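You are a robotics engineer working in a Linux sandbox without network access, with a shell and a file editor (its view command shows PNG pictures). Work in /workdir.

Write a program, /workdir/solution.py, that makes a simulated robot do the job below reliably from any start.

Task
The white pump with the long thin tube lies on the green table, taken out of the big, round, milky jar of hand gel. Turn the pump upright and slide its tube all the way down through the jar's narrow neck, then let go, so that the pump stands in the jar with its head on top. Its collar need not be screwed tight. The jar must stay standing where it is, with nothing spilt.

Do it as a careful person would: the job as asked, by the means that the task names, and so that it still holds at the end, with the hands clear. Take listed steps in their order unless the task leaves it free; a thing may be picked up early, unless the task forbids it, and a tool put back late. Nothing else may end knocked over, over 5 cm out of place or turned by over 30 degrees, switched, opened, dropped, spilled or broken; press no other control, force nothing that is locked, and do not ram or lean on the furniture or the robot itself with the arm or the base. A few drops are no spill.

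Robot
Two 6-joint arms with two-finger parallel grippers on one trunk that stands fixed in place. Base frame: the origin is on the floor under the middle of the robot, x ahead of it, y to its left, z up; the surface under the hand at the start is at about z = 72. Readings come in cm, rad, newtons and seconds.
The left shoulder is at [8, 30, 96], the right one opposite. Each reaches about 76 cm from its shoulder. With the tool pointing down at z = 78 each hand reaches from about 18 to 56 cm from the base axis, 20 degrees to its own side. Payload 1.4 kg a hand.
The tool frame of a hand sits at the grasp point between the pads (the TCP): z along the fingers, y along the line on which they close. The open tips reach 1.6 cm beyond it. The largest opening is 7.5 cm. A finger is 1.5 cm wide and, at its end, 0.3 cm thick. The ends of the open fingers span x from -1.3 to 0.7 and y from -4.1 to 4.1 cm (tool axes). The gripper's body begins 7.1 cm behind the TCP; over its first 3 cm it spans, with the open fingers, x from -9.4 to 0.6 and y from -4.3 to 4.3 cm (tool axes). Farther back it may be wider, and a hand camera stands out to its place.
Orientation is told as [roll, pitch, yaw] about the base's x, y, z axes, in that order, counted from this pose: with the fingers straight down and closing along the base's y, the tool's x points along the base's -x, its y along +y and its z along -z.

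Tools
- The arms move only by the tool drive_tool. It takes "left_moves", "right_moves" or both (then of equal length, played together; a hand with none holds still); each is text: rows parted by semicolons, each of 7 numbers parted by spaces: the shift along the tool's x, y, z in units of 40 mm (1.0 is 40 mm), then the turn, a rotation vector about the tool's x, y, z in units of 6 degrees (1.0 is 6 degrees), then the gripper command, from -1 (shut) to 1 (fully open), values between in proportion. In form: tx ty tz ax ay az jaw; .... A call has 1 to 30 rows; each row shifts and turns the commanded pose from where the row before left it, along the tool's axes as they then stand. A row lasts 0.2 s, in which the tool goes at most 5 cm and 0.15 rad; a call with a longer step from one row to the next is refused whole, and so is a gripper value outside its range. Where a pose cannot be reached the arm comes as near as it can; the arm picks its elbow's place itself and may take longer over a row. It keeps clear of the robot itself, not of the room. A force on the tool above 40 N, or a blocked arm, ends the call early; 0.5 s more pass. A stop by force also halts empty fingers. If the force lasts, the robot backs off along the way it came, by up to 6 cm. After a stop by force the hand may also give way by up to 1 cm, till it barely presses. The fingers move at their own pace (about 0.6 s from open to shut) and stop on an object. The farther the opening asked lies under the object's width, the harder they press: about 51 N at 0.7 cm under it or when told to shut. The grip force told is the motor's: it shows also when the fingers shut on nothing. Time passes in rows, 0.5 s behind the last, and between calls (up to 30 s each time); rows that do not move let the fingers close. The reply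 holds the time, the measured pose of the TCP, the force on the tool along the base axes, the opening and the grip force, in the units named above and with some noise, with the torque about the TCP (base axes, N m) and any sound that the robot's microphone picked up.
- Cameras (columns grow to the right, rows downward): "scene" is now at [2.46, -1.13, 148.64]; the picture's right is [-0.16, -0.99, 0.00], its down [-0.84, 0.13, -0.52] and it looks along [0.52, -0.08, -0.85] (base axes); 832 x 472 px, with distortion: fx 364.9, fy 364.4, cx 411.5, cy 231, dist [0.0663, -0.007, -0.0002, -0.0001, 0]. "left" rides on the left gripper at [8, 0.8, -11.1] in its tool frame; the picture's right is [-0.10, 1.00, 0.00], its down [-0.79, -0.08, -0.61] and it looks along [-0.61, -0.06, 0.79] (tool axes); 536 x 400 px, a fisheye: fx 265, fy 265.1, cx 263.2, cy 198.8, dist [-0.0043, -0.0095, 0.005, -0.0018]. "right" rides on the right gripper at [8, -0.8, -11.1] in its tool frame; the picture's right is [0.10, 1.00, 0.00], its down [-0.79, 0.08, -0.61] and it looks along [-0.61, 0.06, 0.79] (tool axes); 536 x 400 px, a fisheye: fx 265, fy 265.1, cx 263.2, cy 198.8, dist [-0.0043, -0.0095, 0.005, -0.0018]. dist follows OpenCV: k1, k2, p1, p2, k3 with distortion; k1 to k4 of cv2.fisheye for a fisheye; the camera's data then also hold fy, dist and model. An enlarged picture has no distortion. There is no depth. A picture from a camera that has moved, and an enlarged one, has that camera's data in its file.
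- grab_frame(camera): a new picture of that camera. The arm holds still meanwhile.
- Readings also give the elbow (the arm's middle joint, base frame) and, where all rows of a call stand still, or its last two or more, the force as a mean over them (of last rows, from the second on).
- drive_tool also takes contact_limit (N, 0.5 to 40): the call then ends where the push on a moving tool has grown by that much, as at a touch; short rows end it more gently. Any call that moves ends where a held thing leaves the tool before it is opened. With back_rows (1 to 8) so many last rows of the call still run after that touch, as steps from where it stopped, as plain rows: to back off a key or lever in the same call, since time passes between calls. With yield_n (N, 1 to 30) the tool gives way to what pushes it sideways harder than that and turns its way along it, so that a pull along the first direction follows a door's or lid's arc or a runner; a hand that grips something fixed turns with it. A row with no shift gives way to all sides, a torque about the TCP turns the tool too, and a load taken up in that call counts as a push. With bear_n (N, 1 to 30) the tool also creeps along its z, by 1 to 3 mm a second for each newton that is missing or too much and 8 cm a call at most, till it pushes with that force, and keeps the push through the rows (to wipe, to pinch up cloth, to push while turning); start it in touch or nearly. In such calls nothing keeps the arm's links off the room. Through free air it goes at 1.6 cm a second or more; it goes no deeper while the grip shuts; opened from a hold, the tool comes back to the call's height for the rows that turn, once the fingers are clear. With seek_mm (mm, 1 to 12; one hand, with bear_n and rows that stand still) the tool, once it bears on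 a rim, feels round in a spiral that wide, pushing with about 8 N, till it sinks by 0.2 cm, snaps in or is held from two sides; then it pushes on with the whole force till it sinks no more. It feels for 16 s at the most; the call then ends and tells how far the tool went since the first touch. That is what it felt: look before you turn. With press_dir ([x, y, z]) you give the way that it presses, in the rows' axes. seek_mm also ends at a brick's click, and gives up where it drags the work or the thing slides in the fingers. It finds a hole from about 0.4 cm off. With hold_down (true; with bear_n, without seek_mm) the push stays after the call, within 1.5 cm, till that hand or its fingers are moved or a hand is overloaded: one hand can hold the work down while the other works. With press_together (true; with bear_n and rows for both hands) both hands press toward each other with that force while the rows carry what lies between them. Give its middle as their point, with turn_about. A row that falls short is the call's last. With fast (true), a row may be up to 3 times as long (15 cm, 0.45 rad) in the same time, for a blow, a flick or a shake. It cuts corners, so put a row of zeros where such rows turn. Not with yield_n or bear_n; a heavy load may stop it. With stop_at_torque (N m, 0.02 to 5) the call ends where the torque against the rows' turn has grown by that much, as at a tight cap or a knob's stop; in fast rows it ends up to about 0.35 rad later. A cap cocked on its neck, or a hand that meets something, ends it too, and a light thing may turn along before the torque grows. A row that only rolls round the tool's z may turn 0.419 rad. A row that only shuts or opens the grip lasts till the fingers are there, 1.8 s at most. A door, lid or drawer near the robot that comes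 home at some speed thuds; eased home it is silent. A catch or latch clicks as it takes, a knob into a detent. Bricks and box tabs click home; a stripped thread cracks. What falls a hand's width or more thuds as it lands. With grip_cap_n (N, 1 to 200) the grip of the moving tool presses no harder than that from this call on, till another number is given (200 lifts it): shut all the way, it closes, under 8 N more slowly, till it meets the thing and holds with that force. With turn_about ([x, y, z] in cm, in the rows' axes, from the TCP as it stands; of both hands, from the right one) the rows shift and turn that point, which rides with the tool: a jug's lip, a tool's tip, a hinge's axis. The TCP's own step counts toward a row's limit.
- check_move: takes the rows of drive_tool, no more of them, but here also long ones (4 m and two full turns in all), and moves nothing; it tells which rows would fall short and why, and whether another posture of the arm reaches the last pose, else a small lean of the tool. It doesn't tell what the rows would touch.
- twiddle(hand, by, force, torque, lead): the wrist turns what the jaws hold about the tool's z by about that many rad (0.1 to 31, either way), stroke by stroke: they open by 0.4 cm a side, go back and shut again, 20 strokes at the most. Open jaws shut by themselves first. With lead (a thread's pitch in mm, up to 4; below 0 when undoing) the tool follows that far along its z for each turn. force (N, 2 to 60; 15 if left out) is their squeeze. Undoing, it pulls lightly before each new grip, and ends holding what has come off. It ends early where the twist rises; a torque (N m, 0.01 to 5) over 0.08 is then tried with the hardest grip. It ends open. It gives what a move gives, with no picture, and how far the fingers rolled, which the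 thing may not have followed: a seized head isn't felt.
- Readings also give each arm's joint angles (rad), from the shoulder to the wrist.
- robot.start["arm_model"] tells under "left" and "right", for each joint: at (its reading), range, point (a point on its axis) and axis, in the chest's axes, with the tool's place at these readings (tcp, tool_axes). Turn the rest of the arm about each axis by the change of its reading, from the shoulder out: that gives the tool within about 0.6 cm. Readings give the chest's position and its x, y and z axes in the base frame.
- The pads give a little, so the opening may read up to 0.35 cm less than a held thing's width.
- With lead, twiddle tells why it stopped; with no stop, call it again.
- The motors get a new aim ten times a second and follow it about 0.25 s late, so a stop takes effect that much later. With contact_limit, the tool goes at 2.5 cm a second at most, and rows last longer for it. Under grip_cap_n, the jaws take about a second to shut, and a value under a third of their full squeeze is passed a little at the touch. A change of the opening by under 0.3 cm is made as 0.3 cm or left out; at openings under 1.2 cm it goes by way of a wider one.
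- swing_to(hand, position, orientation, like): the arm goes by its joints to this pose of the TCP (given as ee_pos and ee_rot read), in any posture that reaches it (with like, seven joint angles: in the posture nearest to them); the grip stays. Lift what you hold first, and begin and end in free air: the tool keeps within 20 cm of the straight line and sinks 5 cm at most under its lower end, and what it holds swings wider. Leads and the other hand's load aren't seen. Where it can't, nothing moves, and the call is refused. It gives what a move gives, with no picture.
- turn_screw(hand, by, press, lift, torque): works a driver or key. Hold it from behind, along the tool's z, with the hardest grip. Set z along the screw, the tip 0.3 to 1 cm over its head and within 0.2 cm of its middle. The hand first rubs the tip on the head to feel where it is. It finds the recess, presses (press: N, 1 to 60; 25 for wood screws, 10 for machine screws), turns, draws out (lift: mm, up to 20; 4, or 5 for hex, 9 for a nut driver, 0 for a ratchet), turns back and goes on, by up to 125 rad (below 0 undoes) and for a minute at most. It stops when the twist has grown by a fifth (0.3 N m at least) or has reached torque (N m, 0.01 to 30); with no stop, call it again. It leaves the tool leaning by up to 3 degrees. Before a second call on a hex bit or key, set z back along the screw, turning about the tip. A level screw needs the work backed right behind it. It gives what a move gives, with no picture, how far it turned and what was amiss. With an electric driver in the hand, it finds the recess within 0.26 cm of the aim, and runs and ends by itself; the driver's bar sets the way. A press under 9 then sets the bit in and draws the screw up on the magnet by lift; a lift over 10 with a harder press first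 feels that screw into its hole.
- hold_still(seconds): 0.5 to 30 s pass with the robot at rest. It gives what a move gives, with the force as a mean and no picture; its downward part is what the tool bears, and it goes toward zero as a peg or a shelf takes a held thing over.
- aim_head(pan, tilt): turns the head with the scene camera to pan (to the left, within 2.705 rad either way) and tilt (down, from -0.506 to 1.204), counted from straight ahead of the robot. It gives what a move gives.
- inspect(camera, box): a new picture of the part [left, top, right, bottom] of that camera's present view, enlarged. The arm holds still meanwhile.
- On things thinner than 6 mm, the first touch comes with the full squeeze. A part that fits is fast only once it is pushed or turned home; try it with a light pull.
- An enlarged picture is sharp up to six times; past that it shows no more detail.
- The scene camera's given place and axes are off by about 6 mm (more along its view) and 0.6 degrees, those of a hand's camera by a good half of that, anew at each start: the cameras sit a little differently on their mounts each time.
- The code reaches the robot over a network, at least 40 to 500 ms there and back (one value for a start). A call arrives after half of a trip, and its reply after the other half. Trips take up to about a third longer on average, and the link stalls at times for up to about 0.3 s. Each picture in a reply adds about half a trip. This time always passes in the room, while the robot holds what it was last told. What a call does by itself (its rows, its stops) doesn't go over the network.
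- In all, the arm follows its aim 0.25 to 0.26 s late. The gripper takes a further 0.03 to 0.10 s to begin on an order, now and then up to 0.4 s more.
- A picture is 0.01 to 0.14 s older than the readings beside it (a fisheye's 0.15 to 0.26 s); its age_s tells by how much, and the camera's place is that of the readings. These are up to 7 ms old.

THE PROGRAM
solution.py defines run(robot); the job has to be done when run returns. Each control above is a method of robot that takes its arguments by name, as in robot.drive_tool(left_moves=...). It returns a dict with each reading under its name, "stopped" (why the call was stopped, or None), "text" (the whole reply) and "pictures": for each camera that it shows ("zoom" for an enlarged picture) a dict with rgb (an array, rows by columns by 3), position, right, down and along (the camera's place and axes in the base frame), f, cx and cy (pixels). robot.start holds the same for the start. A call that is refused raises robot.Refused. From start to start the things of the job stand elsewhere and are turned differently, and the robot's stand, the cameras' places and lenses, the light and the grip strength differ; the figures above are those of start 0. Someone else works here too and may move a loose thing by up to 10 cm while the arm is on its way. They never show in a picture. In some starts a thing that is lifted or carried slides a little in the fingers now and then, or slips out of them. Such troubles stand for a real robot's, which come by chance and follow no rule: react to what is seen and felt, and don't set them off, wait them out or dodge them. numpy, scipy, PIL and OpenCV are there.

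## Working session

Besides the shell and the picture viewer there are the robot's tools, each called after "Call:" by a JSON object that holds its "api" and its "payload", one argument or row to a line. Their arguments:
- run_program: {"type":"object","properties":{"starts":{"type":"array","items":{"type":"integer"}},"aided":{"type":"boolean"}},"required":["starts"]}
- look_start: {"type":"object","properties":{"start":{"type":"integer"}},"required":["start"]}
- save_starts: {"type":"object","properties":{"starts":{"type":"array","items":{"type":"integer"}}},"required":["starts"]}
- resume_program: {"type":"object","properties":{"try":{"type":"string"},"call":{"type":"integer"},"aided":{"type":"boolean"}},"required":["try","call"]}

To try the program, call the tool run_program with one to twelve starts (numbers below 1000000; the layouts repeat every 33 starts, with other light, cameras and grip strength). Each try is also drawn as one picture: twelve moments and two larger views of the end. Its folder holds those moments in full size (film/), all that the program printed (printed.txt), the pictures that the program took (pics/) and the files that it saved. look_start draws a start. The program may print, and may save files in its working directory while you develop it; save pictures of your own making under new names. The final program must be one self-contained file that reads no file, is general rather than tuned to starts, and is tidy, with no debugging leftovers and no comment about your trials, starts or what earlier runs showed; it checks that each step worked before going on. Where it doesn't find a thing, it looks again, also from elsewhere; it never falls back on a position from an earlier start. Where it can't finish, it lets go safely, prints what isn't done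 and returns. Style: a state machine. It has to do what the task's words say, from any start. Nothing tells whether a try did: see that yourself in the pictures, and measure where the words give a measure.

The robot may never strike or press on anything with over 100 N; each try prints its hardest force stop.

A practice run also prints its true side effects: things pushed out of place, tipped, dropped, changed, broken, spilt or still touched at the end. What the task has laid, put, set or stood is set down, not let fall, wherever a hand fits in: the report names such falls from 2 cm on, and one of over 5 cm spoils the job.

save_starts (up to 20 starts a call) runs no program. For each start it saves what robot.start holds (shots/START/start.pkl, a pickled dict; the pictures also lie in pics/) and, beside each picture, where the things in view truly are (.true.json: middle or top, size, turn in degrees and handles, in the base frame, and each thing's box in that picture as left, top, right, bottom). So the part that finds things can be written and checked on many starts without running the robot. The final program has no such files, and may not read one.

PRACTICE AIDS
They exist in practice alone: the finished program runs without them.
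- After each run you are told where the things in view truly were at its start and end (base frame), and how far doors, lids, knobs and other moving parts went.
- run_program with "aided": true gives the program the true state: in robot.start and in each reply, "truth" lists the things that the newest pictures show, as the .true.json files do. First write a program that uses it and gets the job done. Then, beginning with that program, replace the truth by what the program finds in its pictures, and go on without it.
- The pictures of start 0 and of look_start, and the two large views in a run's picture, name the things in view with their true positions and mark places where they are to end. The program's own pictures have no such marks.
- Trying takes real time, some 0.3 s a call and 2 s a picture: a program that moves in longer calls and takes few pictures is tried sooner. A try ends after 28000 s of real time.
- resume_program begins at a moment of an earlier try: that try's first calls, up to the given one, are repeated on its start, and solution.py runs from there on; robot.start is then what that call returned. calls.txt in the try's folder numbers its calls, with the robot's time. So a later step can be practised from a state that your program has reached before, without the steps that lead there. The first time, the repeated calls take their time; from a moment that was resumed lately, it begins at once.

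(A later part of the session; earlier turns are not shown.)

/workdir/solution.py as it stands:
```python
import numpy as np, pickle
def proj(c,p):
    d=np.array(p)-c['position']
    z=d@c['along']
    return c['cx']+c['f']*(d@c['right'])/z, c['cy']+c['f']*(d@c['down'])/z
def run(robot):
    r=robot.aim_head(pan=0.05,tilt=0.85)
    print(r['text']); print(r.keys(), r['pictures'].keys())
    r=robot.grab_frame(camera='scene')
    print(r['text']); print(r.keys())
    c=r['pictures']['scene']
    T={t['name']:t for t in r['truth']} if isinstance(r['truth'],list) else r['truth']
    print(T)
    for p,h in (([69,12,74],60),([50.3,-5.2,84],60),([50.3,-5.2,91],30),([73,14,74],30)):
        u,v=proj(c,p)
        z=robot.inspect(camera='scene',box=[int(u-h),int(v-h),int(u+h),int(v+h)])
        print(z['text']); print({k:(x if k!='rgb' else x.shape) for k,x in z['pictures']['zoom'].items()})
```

View /workdir/w/sheet.png

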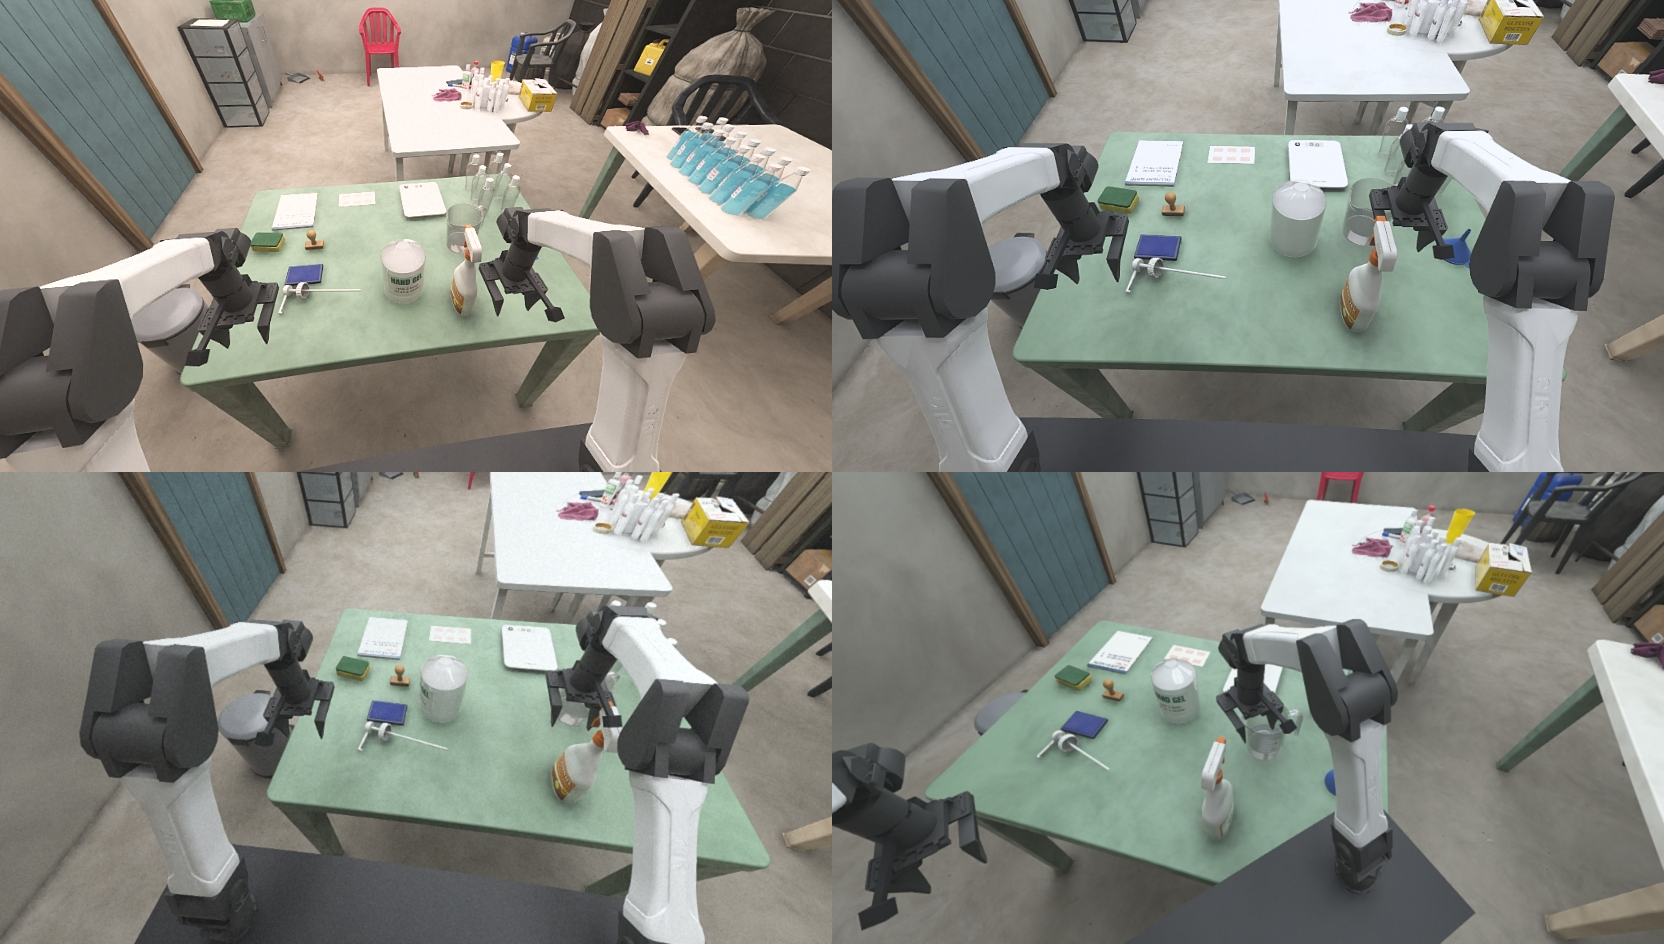

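Call:
{"api": "run_program", "payload": {
  "starts": [0],
  "aided": true
}}

```text
start 0: the program ran to its end; ended at 2 s after 6 calls; force stops 0; side effects: none; picture: runs/003_start0/film.png
truly, at the start (base frame, cm): pump collar middle [63.6, 8.1, 75.9], turned 77.0 degrees; hand gel pump jar middle [50.3, -5.2, 81.8], turned 22.0 degrees; measuring jug middle [43.8, -36.8, 79.2], turned -105.0 degrees; spray bottle trigger middle [34.4, -17.4, 94.5], turned to -0.0 degrees (shut 0.0, open 20.0); spray bottle middle [31.8, -14.8, 85.5], turned 135.0 degrees; funnel middle [24.0, -46.7, 76.4], turned 165.0 degrees; sixth empty oval bottle press disc middle [46.0, -55.9, 88.2], turned to 0.0 degrees (shut 0.0, open 22.0); white cap middle [46.0, -55.9, 86.8], turned 65.0 degrees; empty oval bottle middle [46.0, -55.9, 79.7], turned 65.0 degrees; empty oval bottle middle [38.9, -62.9, 79.7], turned 58.0 degrees; fourth empty oval bottle press disc middle [52.0, -61.9, 88.2], turned to 0.0 degrees (shut 0.0, open 22.0); white cap middle [52.0, -61.9, 86.8], turned 51.0 degrees; empty oval bottle middle [52.0, -61.9, 79.7], turned 51.0 degrees; kitchen scale middle [70.0, -47.4, 72.9], turned 45.0 degrees; hand gel spout middle [72.7, 18.6, 72.8], turned to -0.0 degrees (shut -180.0, open 180.0); empty oval bottle middle [44.9, -68.9, 79.7], turned 44.0 degrees
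truly, at the end (base frame, cm): pump collar middle [63.6, 8.1, 75.9], turned 77.0 degrees; hand gel pump jar middle [50.3, -5.2, 81.8], turned 22.0 degrees; measuring jug middle [43.8, -36.8, 79.2], turned -105.0 degrees; spray bottle trigger middle [34.4, -17.4, 94.5], turned to -0.0 degrees (shut 0.0, open 20.0); spray bottle middle [31.8, -14.8, 85.5], turned 135.0 degrees; funnel middle [24.0, -46.7, 76.4], turned 165.0 degrees; sixth empty oval bottle press disc middle [46.0, -55.9, 88.2], turned to 0.0 degrees (shut 0.0, open 22.0); white cap middle [46.0, -55.9, 86.8], turned 65.0 degrees; empty oval bottle middle [46.0, -55.9, 79.7], turned 65.0 degrees; empty oval bottle middle [38.9, -62.9, 79.7], turned 58.0 degrees; fourth empty oval bottle press disc middle [52.0, -61.9, 88.2], turned to 0.0 degrees (shut 0.0, open 22.0); white cap middle [52.0, -61.9, 86.8], turned 51.0 degrees; empty oval bottle middle [52.0, -61.9, 79.7], turned 51.0 degrees; kitchen scale middle [70.0, -47.4, 72.9], turned 45.0 degrees; hand gel spout middle [72.7, 18.6, 72.8], turned to -0.0 degrees (shut -180.0, open 180.0); empty oval bottle middle [44.9, -68.9, 79.7], turned 44.0 degrees
truly, parts that move: spray bottle trigger turns from 0 (shut) to 20 (open) degrees: -0 at the start, -0 to -0 on the way, -0 at the end; sixth empty oval bottle press disc turns from 0 (shut) to 22 (open) degrees: 0 at the start, 0 to 0 on the way, 0 at the end; fourth empty oval bottle press disc turns from 0 (shut) to 22 (open) degrees: 0 at the start, 0 to 0 on the way, 0 at the end; hand gel spout turns from -180 (shut) to 180 (open) degrees: -0 at the start, -0 to -0 on the way, -0 at the end
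: [9.4, 8.0, 8.8], 'yaw': 165.0, 'tilt': 0, 'foot_top_z': [72.0, 80.7]}, 'sixth empty oval bottle press disc': {'name': 'sixth empty oval bottle press disc', 'centre': [46.0, -55.9, 88.2], 'handles': [[46.0, -56.6, 88.4]], 'moves': 'turns', 'axis': [1.0, 0.09, 0.0], 'pivot': [46.0, -55.9, 88.1], 'now': 0.0, 'shut_open': [0.0, 22.0]}, 'white cap': {'name': 'white cap', 'centre': [52.0, -61.9, 86.8], 'size': [2.6, 2.5, 2.2], 'yaw': 51.0, 'tilt': 0, 'foot_top_z': [85.6, 87.9]}, 'empty oval bottle': {'name': 'empty oval bottle', 'centre': [44.9, -68.9, 79.7], 'size': [6.5, 3.6, 15.4], 'yaw': 44.0, 'tilt': 0, 'foot_top_z': [72.0, 87.4]}, 'fourth empty oval bottle press disc': {'name': 'fourth empty oval bottle press disc', 'centre': [52.0, -61.9, 88.2], 'handles': [[51.4, -61.4, 88.4]], 'moves': 'turns', 'axis': [-0.63, -0.78, 0.0], 'pivot': [52.0, -61.9, 88.1], 'now': 0.0, 'shut_open': [0.0, 22.0]}, 'kitchen scale': {'name': 'kitchen scale', 'centre': [70.0, -47.4, 72.9], 'size': [17.0, 22.0, 1.8], 'yaw': 45.0, 'tilt': 0, 'foot_top_z': [72.0, 73.8]}, 'hand gel spout': {'name': 'hand gel spout', 'centre': [72.7, 18.6, 72.8], 'handles': [[72.8, 18.5, 72.8]], 'moves': 'turns', 'axis': [0.86, 0.49, -0.17], 'pivot': [75.2, 14.7, 73.6], 'now': -0.0, 'shut_open': [-180.0, 180.0]}}
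3.95 times; it has an f, cx and cy of its own
{'position': array([  3.6 ,   0.4 , 149.96]), 'right': array([ 0.049 , -0.9988,  0.    ]), 'down': array([-0.7496, -0.0368, -0.6609]), 'along': array([ 0.6601,  0.0324, -0.7505]), 'f': 1441.8, 'cx': 535.7, 'cy': 228.8, 'age_s': 0.045, 'rgb': (474, 832, 3)}
3.96 times; it has an f, cx and cy of its own
{'position': array([  3.6 ,   0.4 , 149.96]), 'right': array([ 0.049 , -0.9988,  0.    ]), 'down': array([-0.7496, -0.0368, -0.6609]), 'along': array([ 0.6601,  0.0324, -0.7505]), 'f': 1444.7, 'cx': 276.3, 'cy': 79.2, 'age_s': 0.039, 'rgb': (474, 832, 3)}
7.89 times; it has an f, cx and cy of its own
{'position': array([  3.6 ,   0.4 , 149.96]), 'right': array([ 0.049 , -0.9988,  0.    ]), 'down': array([-0.7496, -0.0368, -0.6609]), 'along': array([ 0.6601,  0.0324, -0.7505]), 'f': 2879.8, 'cx': 120.6, 'cy': 78.9, 'age_s': 0.023, 'rgb': (474, 832, 3)}
7.89 times; it has an f, cx and cy of its own
{'position': array([  3.6 ,   0.4 , 149.96]), 'right': array([ 0.049 , -0.9988,  0.    ]), 'down': array([-0.7496, -0.0368, -0.6609]), 'along': array([ 0.6601,  0.0324, -0.7505]), 'f': 2879.8, 'cx': 703.3, 'cy': 307.8, 'age_s': 0.05, 'rgb': (474, 832, 3)}
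```

```bash
cd /workdir; ls -R runs/003_start0; cat runs/003_start0/calls.txt; head -c 2500 runs/003_start0/printed.txt; python3 -c "
from PIL import Image
import glob
fs=sorted(glob.glob('runs/003_start0/pics/*zoom.png'))
im=Image.new('RGB',(832*2,474*2))
for i,f in enumerate(fs):
    im.paste(Image.open(f),(832*(i%2),474*(i//2)))
im.save(f'w/sheet.png')
"
```

```text
runs/003_start0:
calls.txt
film
film.png
pics
printed.txt
solution.py

runs/003_start0/film:
00_0s.png
01_0s.png
02_0s.png
03_1s.png
04_1s.png
05_1s.png
06_1s.png
07_1s.png
08_1s.png
09_2s.png
10_2s.png
11_2s.png

runs/003_start0/pics:
000_left.json
000_left.png
000_right.json
000_right.png
000_scene.json
000_scene.png
002_scene.json
002_scene.png
003_zoom.json
003_zoom.png
004_zoom.json
004_zoom.png
005_zoom.json
005_zoom.png
006_zoom.json
006_zoom.png
1 1.2 s aim_head
2 1.3 s grab_frame
3 1.5 s inspect
4 1.6 s inspect
5 1.8 s inspect
6 1.9 s inspect
time_s: 1.2
left_ee_pos: [39.35, 29.87, 88.76]
left_ee_rot: [0.005, 0.016, -0.01]
left_contact_force: [-0.8, 0.1, -0.5]
left_moment: [-0.02, -0.03, -0.01]
left_finger_gap: 7.49
left_grasp_force: 0.1
left_joint angles: [0.007, 0.466, 0.0, 1.621, 1.072, 1.576, -0.005]
left_elbow: [19.91, 29.89, 119.6]
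right_ee_pos: [39.6, -29.87, 88.57]
right_ee_rot: [0.007, 0.003, 0.007]
right_contact_force: [0.1, -0.8, -0.1]
right_moment: [-0.01, 0.0, 0.03]
right_finger_gap: 7.49
right_grasp_force: 0.0
right_joint angles: [0.002, 0.466, 0.0, 1.627, 1.052, 1.564, -0.005]
right_elbow: [19.88, -30.02, 119.61]
chest position: [0.03, -0.0, 95.99]
chest axes: [[1.0, 0.0, 0.0], [0.0, 1.0, 0.0], [0.0, 0.0, 1.0]]
head pan, tilt: [0.049, 0.848]
dict_keys(['stopped', 'text', 'time_s', 'left_ee_pos', 'left_ee_rot', 'left_contact_force', 'left_moment', 'left_finger_gap', 'left_grasp_force', 'left_joint angles', 'left_elbow', 'right_ee_pos', 'right_ee_rot', 'right_contact_force', 'right_moment', 'right_finger_gap', 'right_grasp_force', 'right_joint angles', 'right_elbow', 'chest position', 'chest axes', 'head pan, tilt', 'truth', 'pictures']) dict_keys([])
taken
dict_keys(['stopped', 'text', 'taken', 'truth', 'pictures'])
{'pump collar': {'name': 'pump collar', 'centre': [63.6, 8.1, 75.9], 'size': [4.7, 4.7, 19.4], 'yaw': 77.0, 'tilt': 100, 'foot_top_z': [71.6, 80.2]}, 'hand gel pump jar': {'name': 'hand gel pump jar', 'centre': [50.3, -5.2, 81.8], 'size': [12.8, 12.8, 19.7], 'yaw': 22.0, 'tilt': 0, 'foot_top_z': [72.0, 91.7]}, 'measuring jug': {'name': 'measuring jug', 'centre': [43.8, -36.8, 79.2], 'size': [17.3, 12.0, 14.5], 'yaw': -105.0, 'tilt': 0, 'foot_top_z': [72.0, 86.5], 'handles': [[41.8, -44.5, 80.0]]}, 'spray bottle trigger': {'name': 'spray bottle trigger', 'centre': [34.4, -17.4, 94.5], 'handles': [[34.9, -17.9, 94.0]], 'moves': 'turns', 'axis': [0.71, 0.71, 0.0], 'pivot': [34.1, -17.1, 96.8], 'now': -0.0, 'shut_open': [0.0, 20.0]}, 'spray bottle': {'name': 'spray bottle', 'centre': [31.8, -14.8, 85.5], 'size': [11.1, 5.8, 27.0], 'yaw': 135.0, 'tilt': 0, 'foot_top_z': [72.0, 99.0]},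 'funnel': {'name': 'funnel', 'centre': [24.0, -46.7, 76.4], 'size': [9.4, 8.0, 8.8], 'yaw': 165.0, 'tilt': 0, 'foot_top_z': [72.0, 80.7]}, 'sixth empty oval bottle press disc': {'name': 'sixth empty oval bottle press disc', 'centre': [46.0, -55.9, 88.2], 'handles': [[46.0, -56.6, 88.4]], 'moves': 'turns', 'axis': [1.0, 0.09, 0.0], 'pivot': [46.0, -55.9, 88.1], 'now': 0.0, 'shut_open': [0.0, 22
```

View /workdir/w/sheet.png

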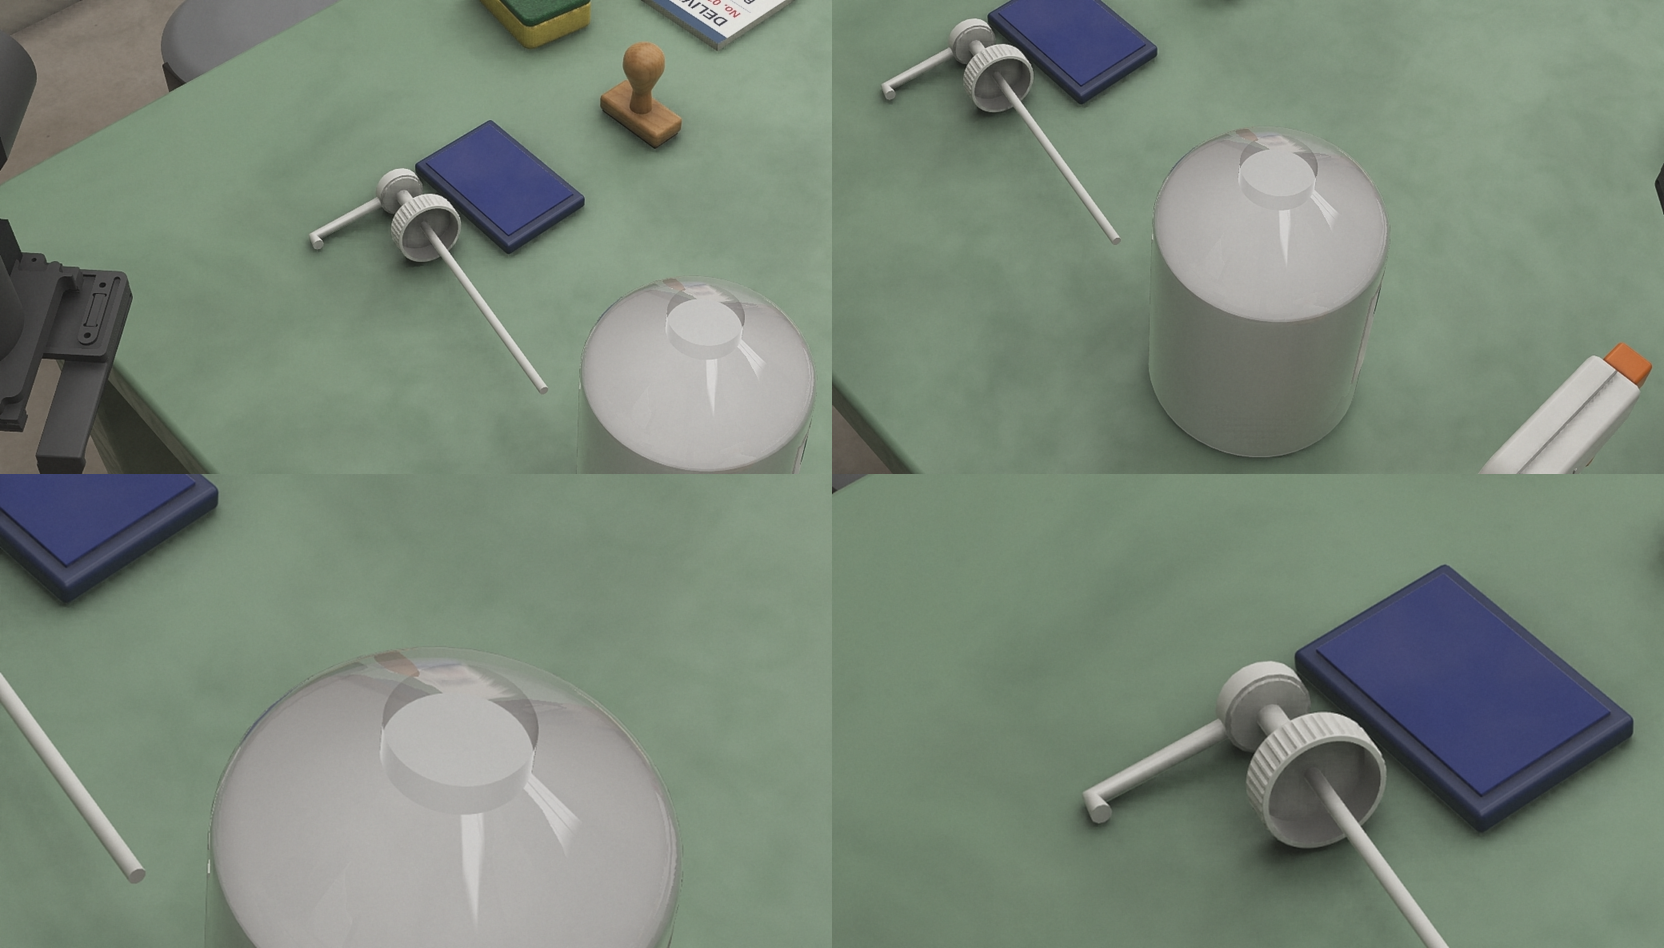

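```bash
cd /workdir; python3 -c "
import json,pickle
for s in [0,2,5,16,18,28]:
    st=pickle.load(open(f'shots/{s}/start.pkl','rb'))
    print(s,st['left_ee_pos'],st['left_ee_rot'],st['right_ee_pos'],st['right_ee_rot'])
    seen={}
    for c in ('scene','left','right'):
        for x in json.load(open(f'shots/{s}/pics/000_{c}.true.json'))['things']:
            if 'size' in x and 'cap' not in x['name']: seen[(x['name'],tuple(x['centre']))]=x['size']
    print('   ',[(k[0],k[1]) for k in seen])
"
cat > w/kin.py <<'E'
import numpy as np
from scipy.spatial.transform import Rotation as Rot
HOME=np.diag([-1.,1.,-1.])
def rv(v): return Rot.from_rotvec(v).as_matrix()
def unit(v): v=np.asarray(v,float); return v/np.linalg.norm(v)
def pose(R,p):
    T=np.eye(4); T[:3,:3]=R; T[:3,3]=p; return T
def read_pose(r,h): return pose(Rot.from_euler('xyz',r[h+'_ee_rot']).as_matrix()@HOME, r[h+'_ee_pos'])
def fk(model,q,chest=(0,0,96)):
    T=np.eye(4); pts=[]
    for a,p,d in zip(model['axis'],model['point'],np.array(q)-model['at']):
        pts.append(T[:3,:3]@p+T[:3,3]+chest)
        if np.linalg.norm(a)==0: continue
        R=rv(unit(a)*d); T=T@pose(R,p-R@p)
    E=T@pose(np.array(model['tool_axes']).T,model['tcp']); E[:3,3]+=chest
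    return E,np.array(pts)
E
python3 -c "
import sys; sys.path.insert(0,'w')
from kin import *
import pickle
np.set_printoptions(precision=3,suppress=True)
for s in (0,28):
  st=pickle.load(open(f'shots/{s}/start.pkl','rb'))
  for h in ('left','right'):
    m=st['arm_model'][h]
    print(fk(m,st[h+'_joint angles'])[0]-read_pose(st,h))
    E,p=fk(m,[0,0,0,np.pi/2,0,np.pi/2,0]); print(E,p)
"
```

```text
0 [39.35, 29.89, 88.76] [0.005, 0.016, -0.01] [39.6, -29.88, 88.57] [0.007, 0.004, 0.005]
    [('pump collar', (63.6, 8.1, 75.9)), ('hand gel pump jar', (50.3, -5.2, 81.8)), ('measuring jug', (43.8, -36.8, 79.2)), ('spray bottle', (31.8, -14.8, 85.5)), ('funnel', (24.0, -46.7, 76.4)), ('empty oval bottle', (46.0, -55.9, 79.7)), ('empty oval bottle', (38.9, -62.9, 79.7)), ('empty oval bottle', (52.0, -61.9, 79.7)), ('kitchen scale', (70.0, -47.4, 72.9)), ('empty oval bottle', (44.9, -68.9, 79.7))]
2 [39.67, 30.31, 88.66] [0.007, 0.002, -0.002] [39.44, -30.31, 88.56] [-0.009, 0.009, 0.002]
    [('pump collar', (60.4, 11.8, 75.9)), ('hand gel pump jar', (57.9, -1.8, 81.8)), ('measuring jug', (40.3, -33.2, 79.2)), ('spray bottle', (28.3, -11.3, 85.5)), ('empty oval bottle', (42.4, -52.3, 79.7)), ('funnel', (20.5, -43.1, 76.4)), ('empty oval bottle', (35.4, -59.4, 79.7)), ('empty oval bottle', (48.4, -58.3, 79.7)), ('kitchen scale', (66.5, -43.8, 72.9)), ('empty oval bottle', (41.4, -65.4, 79.7))]
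5 [39.28, 30.03, 89.21] [0.009, 0.019, -0.011] [39.75, -30.03, 88.43] [-0.009, -0.002, 0.009]
    [('pump collar', (67.5, 11.7, 75.9)), ('hand gel pump jar', (59.8, -8.1, 81.8)), ('measuring jug', (47.4, -33.2, 79.2)), ('spray bottle', (35.4, -11.3, 85.5)), ('funnel', (27.6, -43.1, 76.4)), ('empty oval bottle', (49.5, -52.3, 79.7)), ('empty oval bottle', (42.4, -59.4, 79.7)), ('empty oval bottle', (55.5, -58.3, 79.7))]
16 [39.72, 29.88, 88.45] [0.005, -0.002, -0.011] [39.8, -30.33, 87.57] [-0.007, -0.005, 0.0]
    [('pump collar', (59.4, 16.0, 75.9)), ('hand gel pump jar', (60.5, -6.3, 81.8)), ('spray bottle', (53.0, -23.0, 85.5)), ('blue ink pad', (69.2, 25.0, 72.6)), ('measuring jug', (77.0, -30.0, 79.2)), ('funnel', (70.0, -51.0, 76.4))]
18 [39.78, 30.25, 89.14] [0.007, -0.003, -0.002] [49.91, -30.26, 88.05] [-0.002, -0.011, 0.001]
    [('pump collar', (49.6, 15.6, 75.9)), ('hand gel pump jar', (63.7, -10.4, 81.8)), ('spray bottle', (43.0, -23.0, 85.5)), ('measuring jug', (67.0, -30.0, 79.2)), ('blue ink pad', (59.2, 25.0, 72.6)), ('funnel', (60.0, -51.0, 76.4)), ('empty oval bottle', (82.0, -42.0, 79.7)), ('rubber stamp', (72.0, 23.0, 75.9)), ('empty oval bottle', (82.0, -52.0, 79.7))]
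28 [39.52, 29.77, 88.85] [-0.005, 0.009, -0.01] [49.8, -30.15, 88.76] [-0.005, -0.011, 0.002]
    [('pump collar', (48.7, 6.0, 75.9)), ('hand gel pump jar', (64.1, -0.5, 81.8)), ('spray bottle', (43.0, -33.0, 85.5)), ('measuring jug', (67.0, -40.0, 79.2)), ('blue ink pad', (59.3, 15.0, 72.6)), ('funnel', (60.0, -61.0, 76.4)), ('rubber stamp', (72.0, 13.0, 75.9)), ('empty oval bottle', (82.0, -52.0, 79.7))]
[[ 0.     0.    -0.001 -0.035]
 [ 0.    -0.     0.     0.048]
 [ 0.001  0.    -0.     0.002]
 [ 0.     0.     0.     0.   ]]
[[  0.     -0.      1.     56.532]
 [  0.      1.     -0.     29.994]
 [ -1.      0.      0.    124.009]
 [  0.      0.      0.      1.   ]] [[  6.     30.     91.91 ]
 [  8.     30.002  96.   ]
 [  8.     30.002  96.   ]
 [  7.996  29.993 122.404]
 [ 32.496  29.997 128.406]
 [ 39.902  29.999 132.358]
 [ 43.427  29.995 128.405]]
[[-0.    -0.002  0.     0.004]
 [-0.002  0.    -0.     0.04 ]
 [-0.001 -0.    -0.    -0.022]
 [ 0.     0.     0.     0.   ]]
[[ -0.      0.      1.     56.531]
 [ -0.      1.     -0.    -29.997]
 [ -1.     -0.     -0.    124.   ]
 [  0.      0.      0.      1.   ]] [[  6.    -30.     91.91 ]
 [  8.    -30.002  96.   ]
 [  8.    -30.002  96.   ]
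 [  7.996 -29.995 122.399]
 [ 32.496 -30.001 128.4  ]
 [ 39.903 -29.995 132.355]
 [ 43.426 -29.994 128.407]]
[[ 0.     0.     0.002 -0.005]
 [-0.    -0.     0.     0.002]
 [-0.002  0.    -0.    -0.   ]
 [ 0.     0.     0.     0.   ]]
[[ -0.     -0.      1.     56.525]
 [  0.      1.      0.     30.   ]
 [ -1.      0.      0.    124.007]
 [  0.      0.      0.      1.   ]] [[  6.     30.     91.91 ]
 [  8.     29.999  96.   ]
 [  8.     29.999  96.   ]
 [  8.003  29.994 122.404]
 [ 32.498  29.998 128.4  ]
 [ 39.896  30.007 132.35 ]
 [ 43.429  29.999 128.399]]
[[ 0.     0.001 -0.001  0.014]
 [ 0.001  0.    -0.    -0.044]
 [ 0.    -0.     0.    -0.003]
 [ 0.     0.     0.     0.   ]]
[[ -0.      0.      1.     56.527]
 [ -0.      1.     -0.    -30.007]
 [ -1.     -0.     -0.    123.99 ]
 [  0.      0.      0.      1.   ]] [[  6.    -30.     91.91 ]
 [  8.    -29.998  96.   ]
 [  8.    -29.998  96.   ]
 [  7.999 -30.001 122.403]
 [ 32.501 -30.    128.397]
 [ 39.892 -30.005 132.342]
 [ 43.432 -29.999 128.395]]
```

```bash
cd /workdir; cat > w/base.py <<'E'
import numpy as np, pickle
from scipy.spatial.transform import Rotation as Rot
np.set_printoptions(precision=2,suppress=True,linewidth=160)
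HOME=np.diag([-1.,1.,-1.]); UP=np.array([0,0,1.])
def rv(v): return Rot.from_rotvec(v).as_matrix()
def lg(R): return Rot.from_matrix(R).as_rotvec()
def unit(v): v=np.asarray(v,float); return v/np.linalg.norm(v)
def pose(R,p):
    T=np.eye(4); T[:3,:3]=R; T[:3,3]=p; return T
def read_pose(r,h): return pose(Rot.from_euler('xyz',r[h+'_ee_rot']).as_matrix()@HOME, r[h+'_ee_pos'])
L1,L2,BETA,L3,TZ,TX=26.4,np.hypot(24.5,6),np.arctan2(6,24.5),7.4,16.63,4.4
def ik(h,T):
    s=1 if h=='left' else -1
    x,z,p=T[:3,0],T[:3,2],T[:3,3]
    W=p-TZ*z-TX*x-[6,30*s,96]
    psi=np.arctan2(W[1],W[0]); er=np.array([np.cos(psi),np.sin(psi),0]); et=np.cross(UP,er)
    g=np.arcsin(np.clip(z@et,-1,1)); th=np.arctan2(-z[2],z@er)
    r=W@er-2-L3*np.cos(th); hh=W[2]+L3*np.sin(th); d=np.hypot(r,hh)
    if d>L1+L2: return None
    q1=np.arctan2(r,hh)-np.arccos((L1*L1+d*d-L2*L2)/(2*L1*d))
    q3=np.arccos((d*d-L1*L1-L2*L2)/(2*L1*L2))+BETA
    q4=th-q1-q3+np.pi/2
    n=-np.sin(th)*er-np.cos(th)*UP
    return np.array([psi,q1,q3,q4,g,np.arctan2(np.cross(n,x)@z,n@x)])
def fk(h,q):
    s=1 if h=='left' else -1
    psi,q1,q3,q4,g,ro=q
    er=np.array([np.cos(psi),np.sin(psi),0]); et=np.cross(UP,er)
    dr=lambda a:np.cos(a)*er-np.sin(a)*UP
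    E=np.array([6,30*s,96])+2*er+L1*dr(q1-np.pi/2); P=E+L2*dr(q1+q3-np.pi/2-BETA)
    th=q1+q3+q4-np.pi/2; W=P+L3*dr(th); n=dr(th+np.pi/2)
    z=np.cos(g)*dr(th)+np.sin(g)*et; x=np.cos(ro)*n+np.sin(ro)*np.cross(z,n)
    return pose(np.array([x,np.cross(z,x),z]).T,W+TZ*z+TX*x)
def rows(T0,Ts,jaw):
    out=[]
    for T in Ts:
        D=np.linalg.inv(T0)@T; T0=T
        out.append(' '.join('%.5f'%v for v in [*(D[:3,3]/4),*(lg(D[:3,:3])/np.radians(6)),jaw]))
    return ';'.join(out)
def line(A,B,step=2.0,turn=0.1):
    w=lg(A[:3,:3].T@B[:3,:3]); d=B[:3,3]-A[:3,3]
    n=int(max(1,np.ceil(np.linalg.norm(d)/step),np.ceil(np.linalg.norm(w)/turn)))
    return [pose(A[:3,:3]@rv(w*k/n),A[:3,3]+d*k/n) for k in range(1,n+1)]
def jline(h,A,B,step=3.0,turn=0.12):
    qa,qb=ik(h,A),ik(h,B)
    for n in range(2,200):
        Ts=[fk(h,qa+(qb-qa)*k/n) for k in range(n+1)]
        if all(np.linalg.norm(a[:3,3]-b[:3,3])<step and np.linalg.norm(lg(a[:3,:3].T@b[:3,:3]))<turn for a,b in zip(Ts,Ts[1:])): return Ts[1:]
E
cat > w/e1.py <<'E'
def run(robot):
    cmd={h:read_pose(robot.start,h) for h in ('left','right')}
    def go(h,Ts,jaw=1,**k):
        for i in range(0,len(Ts),30):
            r=robot.drive_tool(**{h+'_moves':rows(cmd[h],Ts[i:i+30],jaw)},**k); cmd[h]=Ts[i:i+30][-1]
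        M=read_pose(r,h)
        print(h,r['time_s'],'cmd',cmd[h][:3,3],'err',M[:3,3]-cmd[h][:3,3],np.degrees(lg(M[:3,:3]@cmd[h][:3,:3].T)),'F',r[h+'_contact_force'],r['stopped'],list(r['pictures']),'dq',np.degrees(ik(h,M)-ik(h,cmd[h])))
        return r
    def sh(h,d):
        T=cmd[h].copy(); T[:3,3]+=d; return line(cmd[h],T)
    h='left'
    r=go(h,sh(h,[0,0,15])); print(r['text'])
    go(h,sh(h,[0,0,0])); go(h,sh(h,[0,0,0]))
    for i in range(5): go(h,sh(h,[0,0,.2]))
    for i in range(5): go(h,sh(h,[0,0,-.2]))
    for i in range(5): go(h,sh(h,[0,.2,0]))
    for i in range(5): go(h,sh(h,[0,-.2,0]))
    T=pose(rv([0,0,-.7])@rv([0,-np.pi/2,0])@HOME,[55,0,113])
    r=go(h,jline(h,cmd[h],T)); print(r['left_joint angles'],ik(h,read_pose(r,h)))
    go(h,sh(h,[0,0,0]))
    for d in ([0,0,.3],[0,0,-.3],[.3,.3,0],[-.3,-.3,0],[.3,-.3,0]):
        for i in range(4): go(h,sh(h,d))
E
cat w/base.py w/e1.py > solution.py
```

```text
(no output)
```

Call:
{"api": "run_program", "payload": {
  "starts": [0]
}}

```text
start 0: the program ran to its end; ended at 40 s after 45 calls; force stops 0; side effects: none; picture: runs/004_start0/film.png
truly, at the start (base frame, cm): pump collar middle [63.6, 8.1, 75.9], turned 77.0 degrees; hand gel pump jar middle [50.3, -5.2, 81.8], turned 22.0 degrees; measuring jug middle [43.8, -36.8, 79.2], turned -105.0 degrees; spray bottle trigger middle [34.4, -17.4, 94.5], turned to -0.0 degrees (shut 0.0, open 20.0); spray bottle middle [31.8, -14.8, 85.5], turned 135.0 degrees; funnel middle [24.0, -46.7, 76.4], turned 165.0 degrees; sixth empty oval bottle press disc middle [46.0, -55.9, 88.2], turned to 0.0 degrees (shut 0.0, open 22.0); white cap middle [46.0, -55.9, 86.8], turned 65.0 degrees; empty oval bottle middle [46.0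, -55.9, 79.7], turned 65.0 degrees; empty oval bottle middle [38.9, -62.9, 79.7], turned 58.0 degrees; fourth empty oval bottle press disc middle [52.0, -61.9, 88.2], turned to 0.0 degrees (shut 0.0, open 22.0); white cap middle [52.0, -61.9, 86.8], turned 51.0 degrees; empty oval bottle middle [52.0, -61.9, 79.7], turned 51.0 degrees; kitchen scale middle [70.0, -47.4, 72.9], turned 45.0 degrees; hand gel spout middle [72.7, 18.6, 72.8], turned to -0.0 degrees (shut -180.0, open 180.0); empty oval bottle middle [44.9, -68.9, 79.7], turned 44.0 degrees
truly, at the end (base frame, cm): pump collar middle [63.6, 8.1, 75.9], turned 77.0 degrees; hand gel pump jar middle [50.3, -5.2, 81.8], turned 22.0 degrees; measuring jug middle [43.8, -36.8, 79.2], turned -105.0 degrees; spray bottle trigger middle [34.4, -17.4, 94.5], turned to -0.0 degrees (shut 0.0, open 20.0); spray bottle middle [31.8, -14.8, 85.5], turned 135.0 degrees; funnel middle [24.0, -46.7, 76.4], turned 165.0 degrees; sixth empty oval bottle press disc middle [46.0, -55.9, 88.2], turned to 0.0 degrees (shut 0.0, open 22.0); white cap middle [46.0, -55.9, 86.8], turned 65.0 degrees; empty oval bottle middle [46.0, -55.9, 79.7], turned 65.0 degrees; fourth empty oval bottle press disc middle [52.0, -61.9, 88.2], turned to 0.0 degrees (shut 0.0, open 22.0); empty oval bottle middle [38.9, -62.9, 79.7], turned 58.0 degrees; white cap middle [52.0, -61.9, 86.8], turned 51.0 degrees; empty oval bottle middle [52.0, -61.9, 79.7], turned 51.0 degrees; kitchen scale middle [70.0, -47.4, 72.9], turned 45.0 degrees; empty oval bottle middle [44.9, -68.9, 79.7], turned 44.0 degrees; second empty oval bottle press disc middle [58.0, -67.9, 88.2], turned to -0.0 degrees (shut 0.0, open 22.0)
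truly, parts that move: spray bottle trigger turns from 0 (shut) to 20 (open) degrees: -0 at the start, -0 to -0 on the way, -0 at the end; sixth empty oval bottle press disc turns from 0 (shut) to 22 (open) degrees: 0 at the start, 0 to 0 on the way, 0 at the end; fourth empty oval bottle press disc turns from 0 (shut) to 22 (open) degrees: 0 at the start, 0 to 0 on the way, 0 at the end; hand gel spout turns from -180 (shut) to 180 (open) degrees: -0 at the start, -0 to -0 on the way, -0 at the end; second empty oval bottle press disc turns from 0 (shut) to 22 (open) degrees: -0 at the start, -0 to -0 on the way, -0 at the end
  -0.07   0.21]
left 27.4 cmd [ 55.    0.  114.2] err [-0.25  0.14 -4.47] [ 0.22 -0.   -0.06] F [0.2, 1.5, -2.3] None [] dq [ 0.01  1.35  8.51 -9.72 -0.07  0.2 ]
left 28.2 cmd [ 55.    0.  113.9] err [-0.26  0.14 -4.16] [ 0.21 -0.04 -0.06] F [5.4, -2.1, -0.8] None [] dq [ 0.    1.25  7.97 -9.11 -0.06  0.21]
left 29.0 cmd [ 55.    0.  113.6] err [-0.25  0.1  -3.72] [ 0.05 -0.39 -0.11] F [2.8, -0.1, 3.0] None [] dq [-0.02  1.18  7.41 -8.86 -0.1   0.23]
left 29.8 cmd [ 55.    0.  113.3] err [-0.27  0.11 -3.43] [-0.06 -0.62  0.05] F [2.3, -0.3, 1.4] None [] dq [-0.09  1.05  7.16 -8.72  0.13  0.24]
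left 30.6 cmd [ 55.   0. 113.] err [-0.27  0.17 -3.29] [-0.11 -0.72 -0.13] F [-3.1, 2.0, 0.9] None [] dq [ 0.06  1.02  6.99 -8.65 -0.18  0.25]
left 31.4 cmd [ 55.3   0.3 113. ] err [-0.46  0.03 -3.28] [-0.09 -0.67 -0.01] F [0.5, -0.8, 1.9] None [] dq [-0.28  0.77  7.24 -8.59  0.27  0.23]
left 32.2 cmd [ 55.6   0.6 113. ] err [-0.63 -0.02 -3.24] [-0.1  -0.67  0.05] F [-1.4, 0.0, 1.2] None [] dq [-0.47  0.46  7.55 -8.59  0.51  0.22]
left 33.0 cmd [ 55.9   0.9 113. ] err [-0.74  0.04 -3.27] [-0.1  -0.73  0.16] F [-3.8, 0.8, -0.7] None [] dq [-0.5   0.19  8.01 -8.83  0.66  0.25]
left 33.9 cmd [ 56.2   1.2 113. ] err [-0.7  -0.01 -3.7 ] [ 0.11 -0.37  0.06] F [-4.3, 2.0, -0.7] None [] dq [-0.49  0.53  8.16 -8.92  0.55  0.27]
left 34.7 cmd [ 55.9   0.9 113. ] err [-0.54  0.11 -3.64] [ 0.08 -0.38 -0.06] F [-0.9, 0.8, -0.3] None [] dq [-0.2   0.72  7.81 -8.78  0.14  0.25]
left 35.5 cmd [ 55.6   0.6 113. ] err [-0.33  0.26 -3.64] [ 0.04 -0.39 -0.06] F [1.4, -0.1, 0.5] None [] dq [ 0.12  0.98  7.5  -8.76 -0.17  0.22]
left 36.3 cmd [ 55.3   0.3 113. ] err [-0.28  0.12 -3.66] [ 0.04 -0.45 -0.06] F [3.5, -1.3, 0.1] None [] dq [-0.03  1.24  7.27 -8.83 -0.02  0.24]
left 37.1 cmd [ 55.   0. 113.] err [-0.2   0.03 -3.69] [ 0.06 -0.39 -0.23] F [3.7, -1.5, 1.3] None [] dq [-0.03  1.52  6.93 -8.71 -0.2   0.24]
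left 37.9 cmd [ 55.3  -0.3 113. ] err [-0.49  0.25 -3.7 ] [ 0.06 -0.38 -0.06] F [-2.8, 2.0, -1.0] None [] dq [-0.02  0.72  7.96 -8.95 -0.04  0.24]
left 38.7 cmd [ 55.6  -0.6 113. ] err [-0.48  0.31 -3.48] [-0.11 -0.67 -0.13] F [-5.1, 2.4, -1.9] None [] dq [ 0.09  0.55  7.98 -9.12 -0.22  0.22]
left 39.5 cmd [ 55.9  -0.9 113. ] err [-0.48  0.32 -3.55] [-0.13 -0.66 -0.13] F [-3.9, 3.7, -1.4] None [] dq [ 0.1   0.55  8.14 -9.29 -0.23  0.21]
left 40.3 cmd [ 56.2  -1.2 113. ] err [-0.43  0.37 -3.38] [-0.27 -0.92 -0.07] F [-4.5, 3.2, -1.2] None [] dq [ 0.17  0.47  8.11 -9.48 -0.24  0.21]
```

```bash
cd /workdir; grep -v "^right\|^chest\|^head" runs/004_start0/printed.txt | head -42 | cut -c1-190
```

```text
left 2.0 cmd [ 39.35  29.89 103.76] err [-0.19 -0.02 -3.3 ] [ 0.    0.17 -0.06] F [-1.8, 0.1, -2.2] None [] dq [-0.04 -2.78 11.92 -8.97  0.    0.02]
time_s: 2.0
left_ee_pos: [39.16, 29.87, 100.46]
left_ee_rot: [0.005, 0.019, -0.011]
left_contact_force: [-1.8, 0.1, -2.2]
left_moment: [0.04, -0.03, -0.03]
left_finger_gap: 7.49
left_grasp_force: 0.0
left_joint angles: [0.007, 0.44, 0.0, 1.192, 1.531, 1.576, -0.003]
left_elbow: [19.2, 29.9, 119.91]
left hand out of reach, approached as far as the arm can: row 7 (row 7: joint 4 at its end (1 is at the shoulder); short by 1.0 cm and 0.0 rad)
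left joints allow a turn about the tool's z of: [2.094, -2.094]
left 2.8 cmd [ 39.35  29.89 103.76] err [-0.18 -0.02 -3.3 ] [ 0.    0.17 -0.06] F [-2.4, -0.2, -1.9] None [] dq [-0.04 -2.76 11.88 -8.96  0.    0.02]
left 3.6 cmd [ 39.35  29.89 103.76] err [-0.18 -0.02 -3.3 ] [ 0.    0.17 -0.06] F [-2.5, -1.1, -1.7] None [] dq [-0.04 -2.76 11.88 -8.96  0.    0.02]
left 4.4 cmd [ 39.35  29.89 103.96] err [-0.18 -0.03 -3.49] [ 0.    0.06 -0.06] F [-0.1, -0.1, -0.8] None [] dq [-0.05 -3.09 12.82 -9.67  0.    0.  ]
left 5.2 cmd [ 39.35  29.89 104.16] err [-0.18 -0.03 -3.69] [ 0.    0.06 -0.06] F [0.8, 0.5, -1.6] None [] dq [ -0.05  -3.32  13.65 -10.28   0.     0.  ]
left 6.0 cmd [ 39.35  29.89 104.36] err [-0.22  0.02 -3.85] [0.   0.17 0.  ] F [-1.0, -0.9, -3.1] None [] dq [  0.03  -3.52  14.38 -10.69   0.     0.03]
left 6.8 cmd [ 39.35  29.89 104.56] err [-0.2   0.   -3.98] [ 0.    0.06 -0.06] F [1.5, -0.2, -0.5] None [] dq [ -0.01  -3.8   15.12 -11.26   0.     0.05]
left 7.6 cmd [ 39.35  29.89 104.76] err [-0.2   0.   -4.18] [ 0.    0.06 -0.06] F [2.0, -0.6, -0.7] None [] dq [ -0.01  -4.06  16.01 -11.89   0.     0.05]
left 8.4 cmd [ 39.35  29.89 104.56] err [-0.21  0.02 -3.94] [-0.   -0.23 -0.  ] F [5.9, -0.7, 2.8] None [] dq [  0.03  -4.11  15.42 -11.54  -0.     0.03]
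left 9.2 cmd [ 39.35  29.89 104.36] err [-0.25  0.06 -3.92] [0.   0.   0.06] F [5.4, -0.6, 2.2] None [] dq [  0.1   -3.81  14.93 -11.12   0.     0.04]
left 10.1 cmd [ 39.35  29.89 104.16] err [-0.22  0.02 -3.8 ] [-0.   -0.11  0.  ] F [4.1, -0.5, 2.8] None [] dq [  0.03  -3.65  14.36 -10.82  -0.     0.03]
left 10.8 cmd [ 39.35  29.89 103.96] err [-0.23  0.06 -3.76] [-0.   -0.11  0.  ] F [3.8, -0.5, 1.8] None [] dq [  0.09  -3.52  14.04 -10.63   0.     0.09]
left 11.7 cmd [ 39.35  29.89 103.76] err [-0.24  0.03 -3.82] [0. 0. 0.] F [5.5, 0.4, 2.0] None [] dq [  0.04  -3.32  13.86 -10.54   0.     0.04]
left 12.5 cmd [ 39.35  30.09 103.76] err [-0.27 -0.04 -3.88] [0. 0. 0.] F [5.3, -0.1, 3.0] None [] dq [ -0.06  -3.42  14.14 -10.73  -0.    -0.06]
left 13.3 cmd [ 39.35  30.29 103.76] err [-0.32 -0.06 -3.84] [0.   0.   0.06] F [6.6, -1.1, 1.7] None [] dq [ -0.08  -3.53  14.21 -10.68  -0.    -0.14]
left 14.1 cmd [ 39.35  30.49 103.76] err [-0.29  0.   -3.86] [-0.   -0.11  0.06] F [1.4, -0.6, 1.0] None [] dq [  0.01  -3.58  14.31 -10.84  -0.    -0.05]
left 14.9 cmd [ 39.35  30.69 103.76] err [-0.33  0.02 -3.9 ] [-0.   -0.11  0.06] F [5.4, -0.2, 1.9] None [] dq [  0.05  -3.7   14.57 -10.99  -0.    -0.01]
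left 15.7 cmd [ 39.35  30.89 103.76] err [-0.34  0.02 -3.94] [-0.   -0.17  0.06] F [1.0, -0.9, 0.0] None [] dq [  0.05  -3.8   14.8  -11.17  -0.01  -0.01]
left 16.5 cmd [ 39.35  30.69 103.76] err [-0.33  0.14 -3.9 ] [-0.   -0.23 -0.11] F [0.8, -0.4, -0.9] None [] dq [  0.21  -3.81  14.72 -11.13  -0.     0.32]
left 17.3 cmd [ 39.35  30.49 103.76] err [-0.33  0.23 -3.91] [-0.   -0.23 -0.11] F [-0.3, 0.7, -1.5] None [] dq [  0.34  -3.82  14.74 -11.16   0.     0.46]
left 18.1 cmd [ 39.35  30.29 103.76] err [-0.32  0.31 -3.9 ] [-0.   -0.23 -0.  ] F [2.7, 1.2, -0.1] None [] dq [  0.48  -3.79  14.67 -11.12   0.     0.48]
left 18.9 cmd [ 39.35  30.09 103.76] err [-0.33  0.32 -3.9 ] [-0.   -0.23 -0.11] F [0.2, 0.7, -0.5] None [] dq [  0.47  -3.82  14.72 -11.13   0.     0.59]
left 19.7 cmd [ 39.35  29.89 103.76] err [-0.31  0.23 -3.89] [-0.   -0.23 -0.  ] F [5.0, 1.3, 0.8] None [] dq [  0.35  -3.77  14.62 -11.09   0.     0.35]
left 23.4 cmd [ 55.   0. 113.] err [-0.1   0.7  -4.17] [0.25 0.1  0.4 ] F [3.5, -0.2, 2.9] None [] dq [ 0.63  1.24  7.93 -8.92 -0.22  0.18]
[0.478, 0.283, 0.0, 1.852, -0.559, 1.356, -0.003] [-0.48  0.28  1.85 -0.56 -0.22  0.  ]
left 24.1 cmd [ 55.   0. 113.] err [-0.1   0.67 -4.1 ] [ 0.22 -0.01  0.4 ] F [4.9, -0.7, 0.5] None [] dq [ 0.59  1.23  7.88 -8.98 -0.18  0.2 ]
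left 25.0 cmd [ 55.    0.  113.3] err [-0.19  0.52 -4.38] [ 0.22 -0.03  0.23] F [4.1, -1.7, -1.4] None [] dq [ 0.41  1.33  8.42 -9.63 -0.18  0.21]
left 25.8 cmd [ 55.    0.  113.6] err [-0.3   0.34 -4.62] [ 0.31  0.13 -0.  ] F [-0.2, 0.2, -4.2] None [] dq [ 0.2   1.36  8.75 -9.81 -0.2   0.21]
left 26.6 cmd [ 55.    0.  113.9] err [-0.33  0.25 -4.56] [ 0.22 -0.03  0.  ] F [0.1, 1.4, -2.3] None [] dq [  0.07   1.26   8.89 -10.03  -0.07   0.21]
left 27.4 cmd [ 55.    0.  114.2] err [-0.25  0.14 -4.47] [ 0.22 -0.   -0.06] F [0.2, 1.5, -2.3] None [] dq [ 0.01  1.35  8.51 -9.72 -0.07  0.2 ]
left 28.2 cmd [ 55.    0.  113.9] err [-0.26  0.14 -4.16] [ 0.21 -0.04 -0.06] F [5.4, -2.1, -0.8] None [] dq [ 0.    1.25  7.97 -9.11 -0.06  0.21]
```

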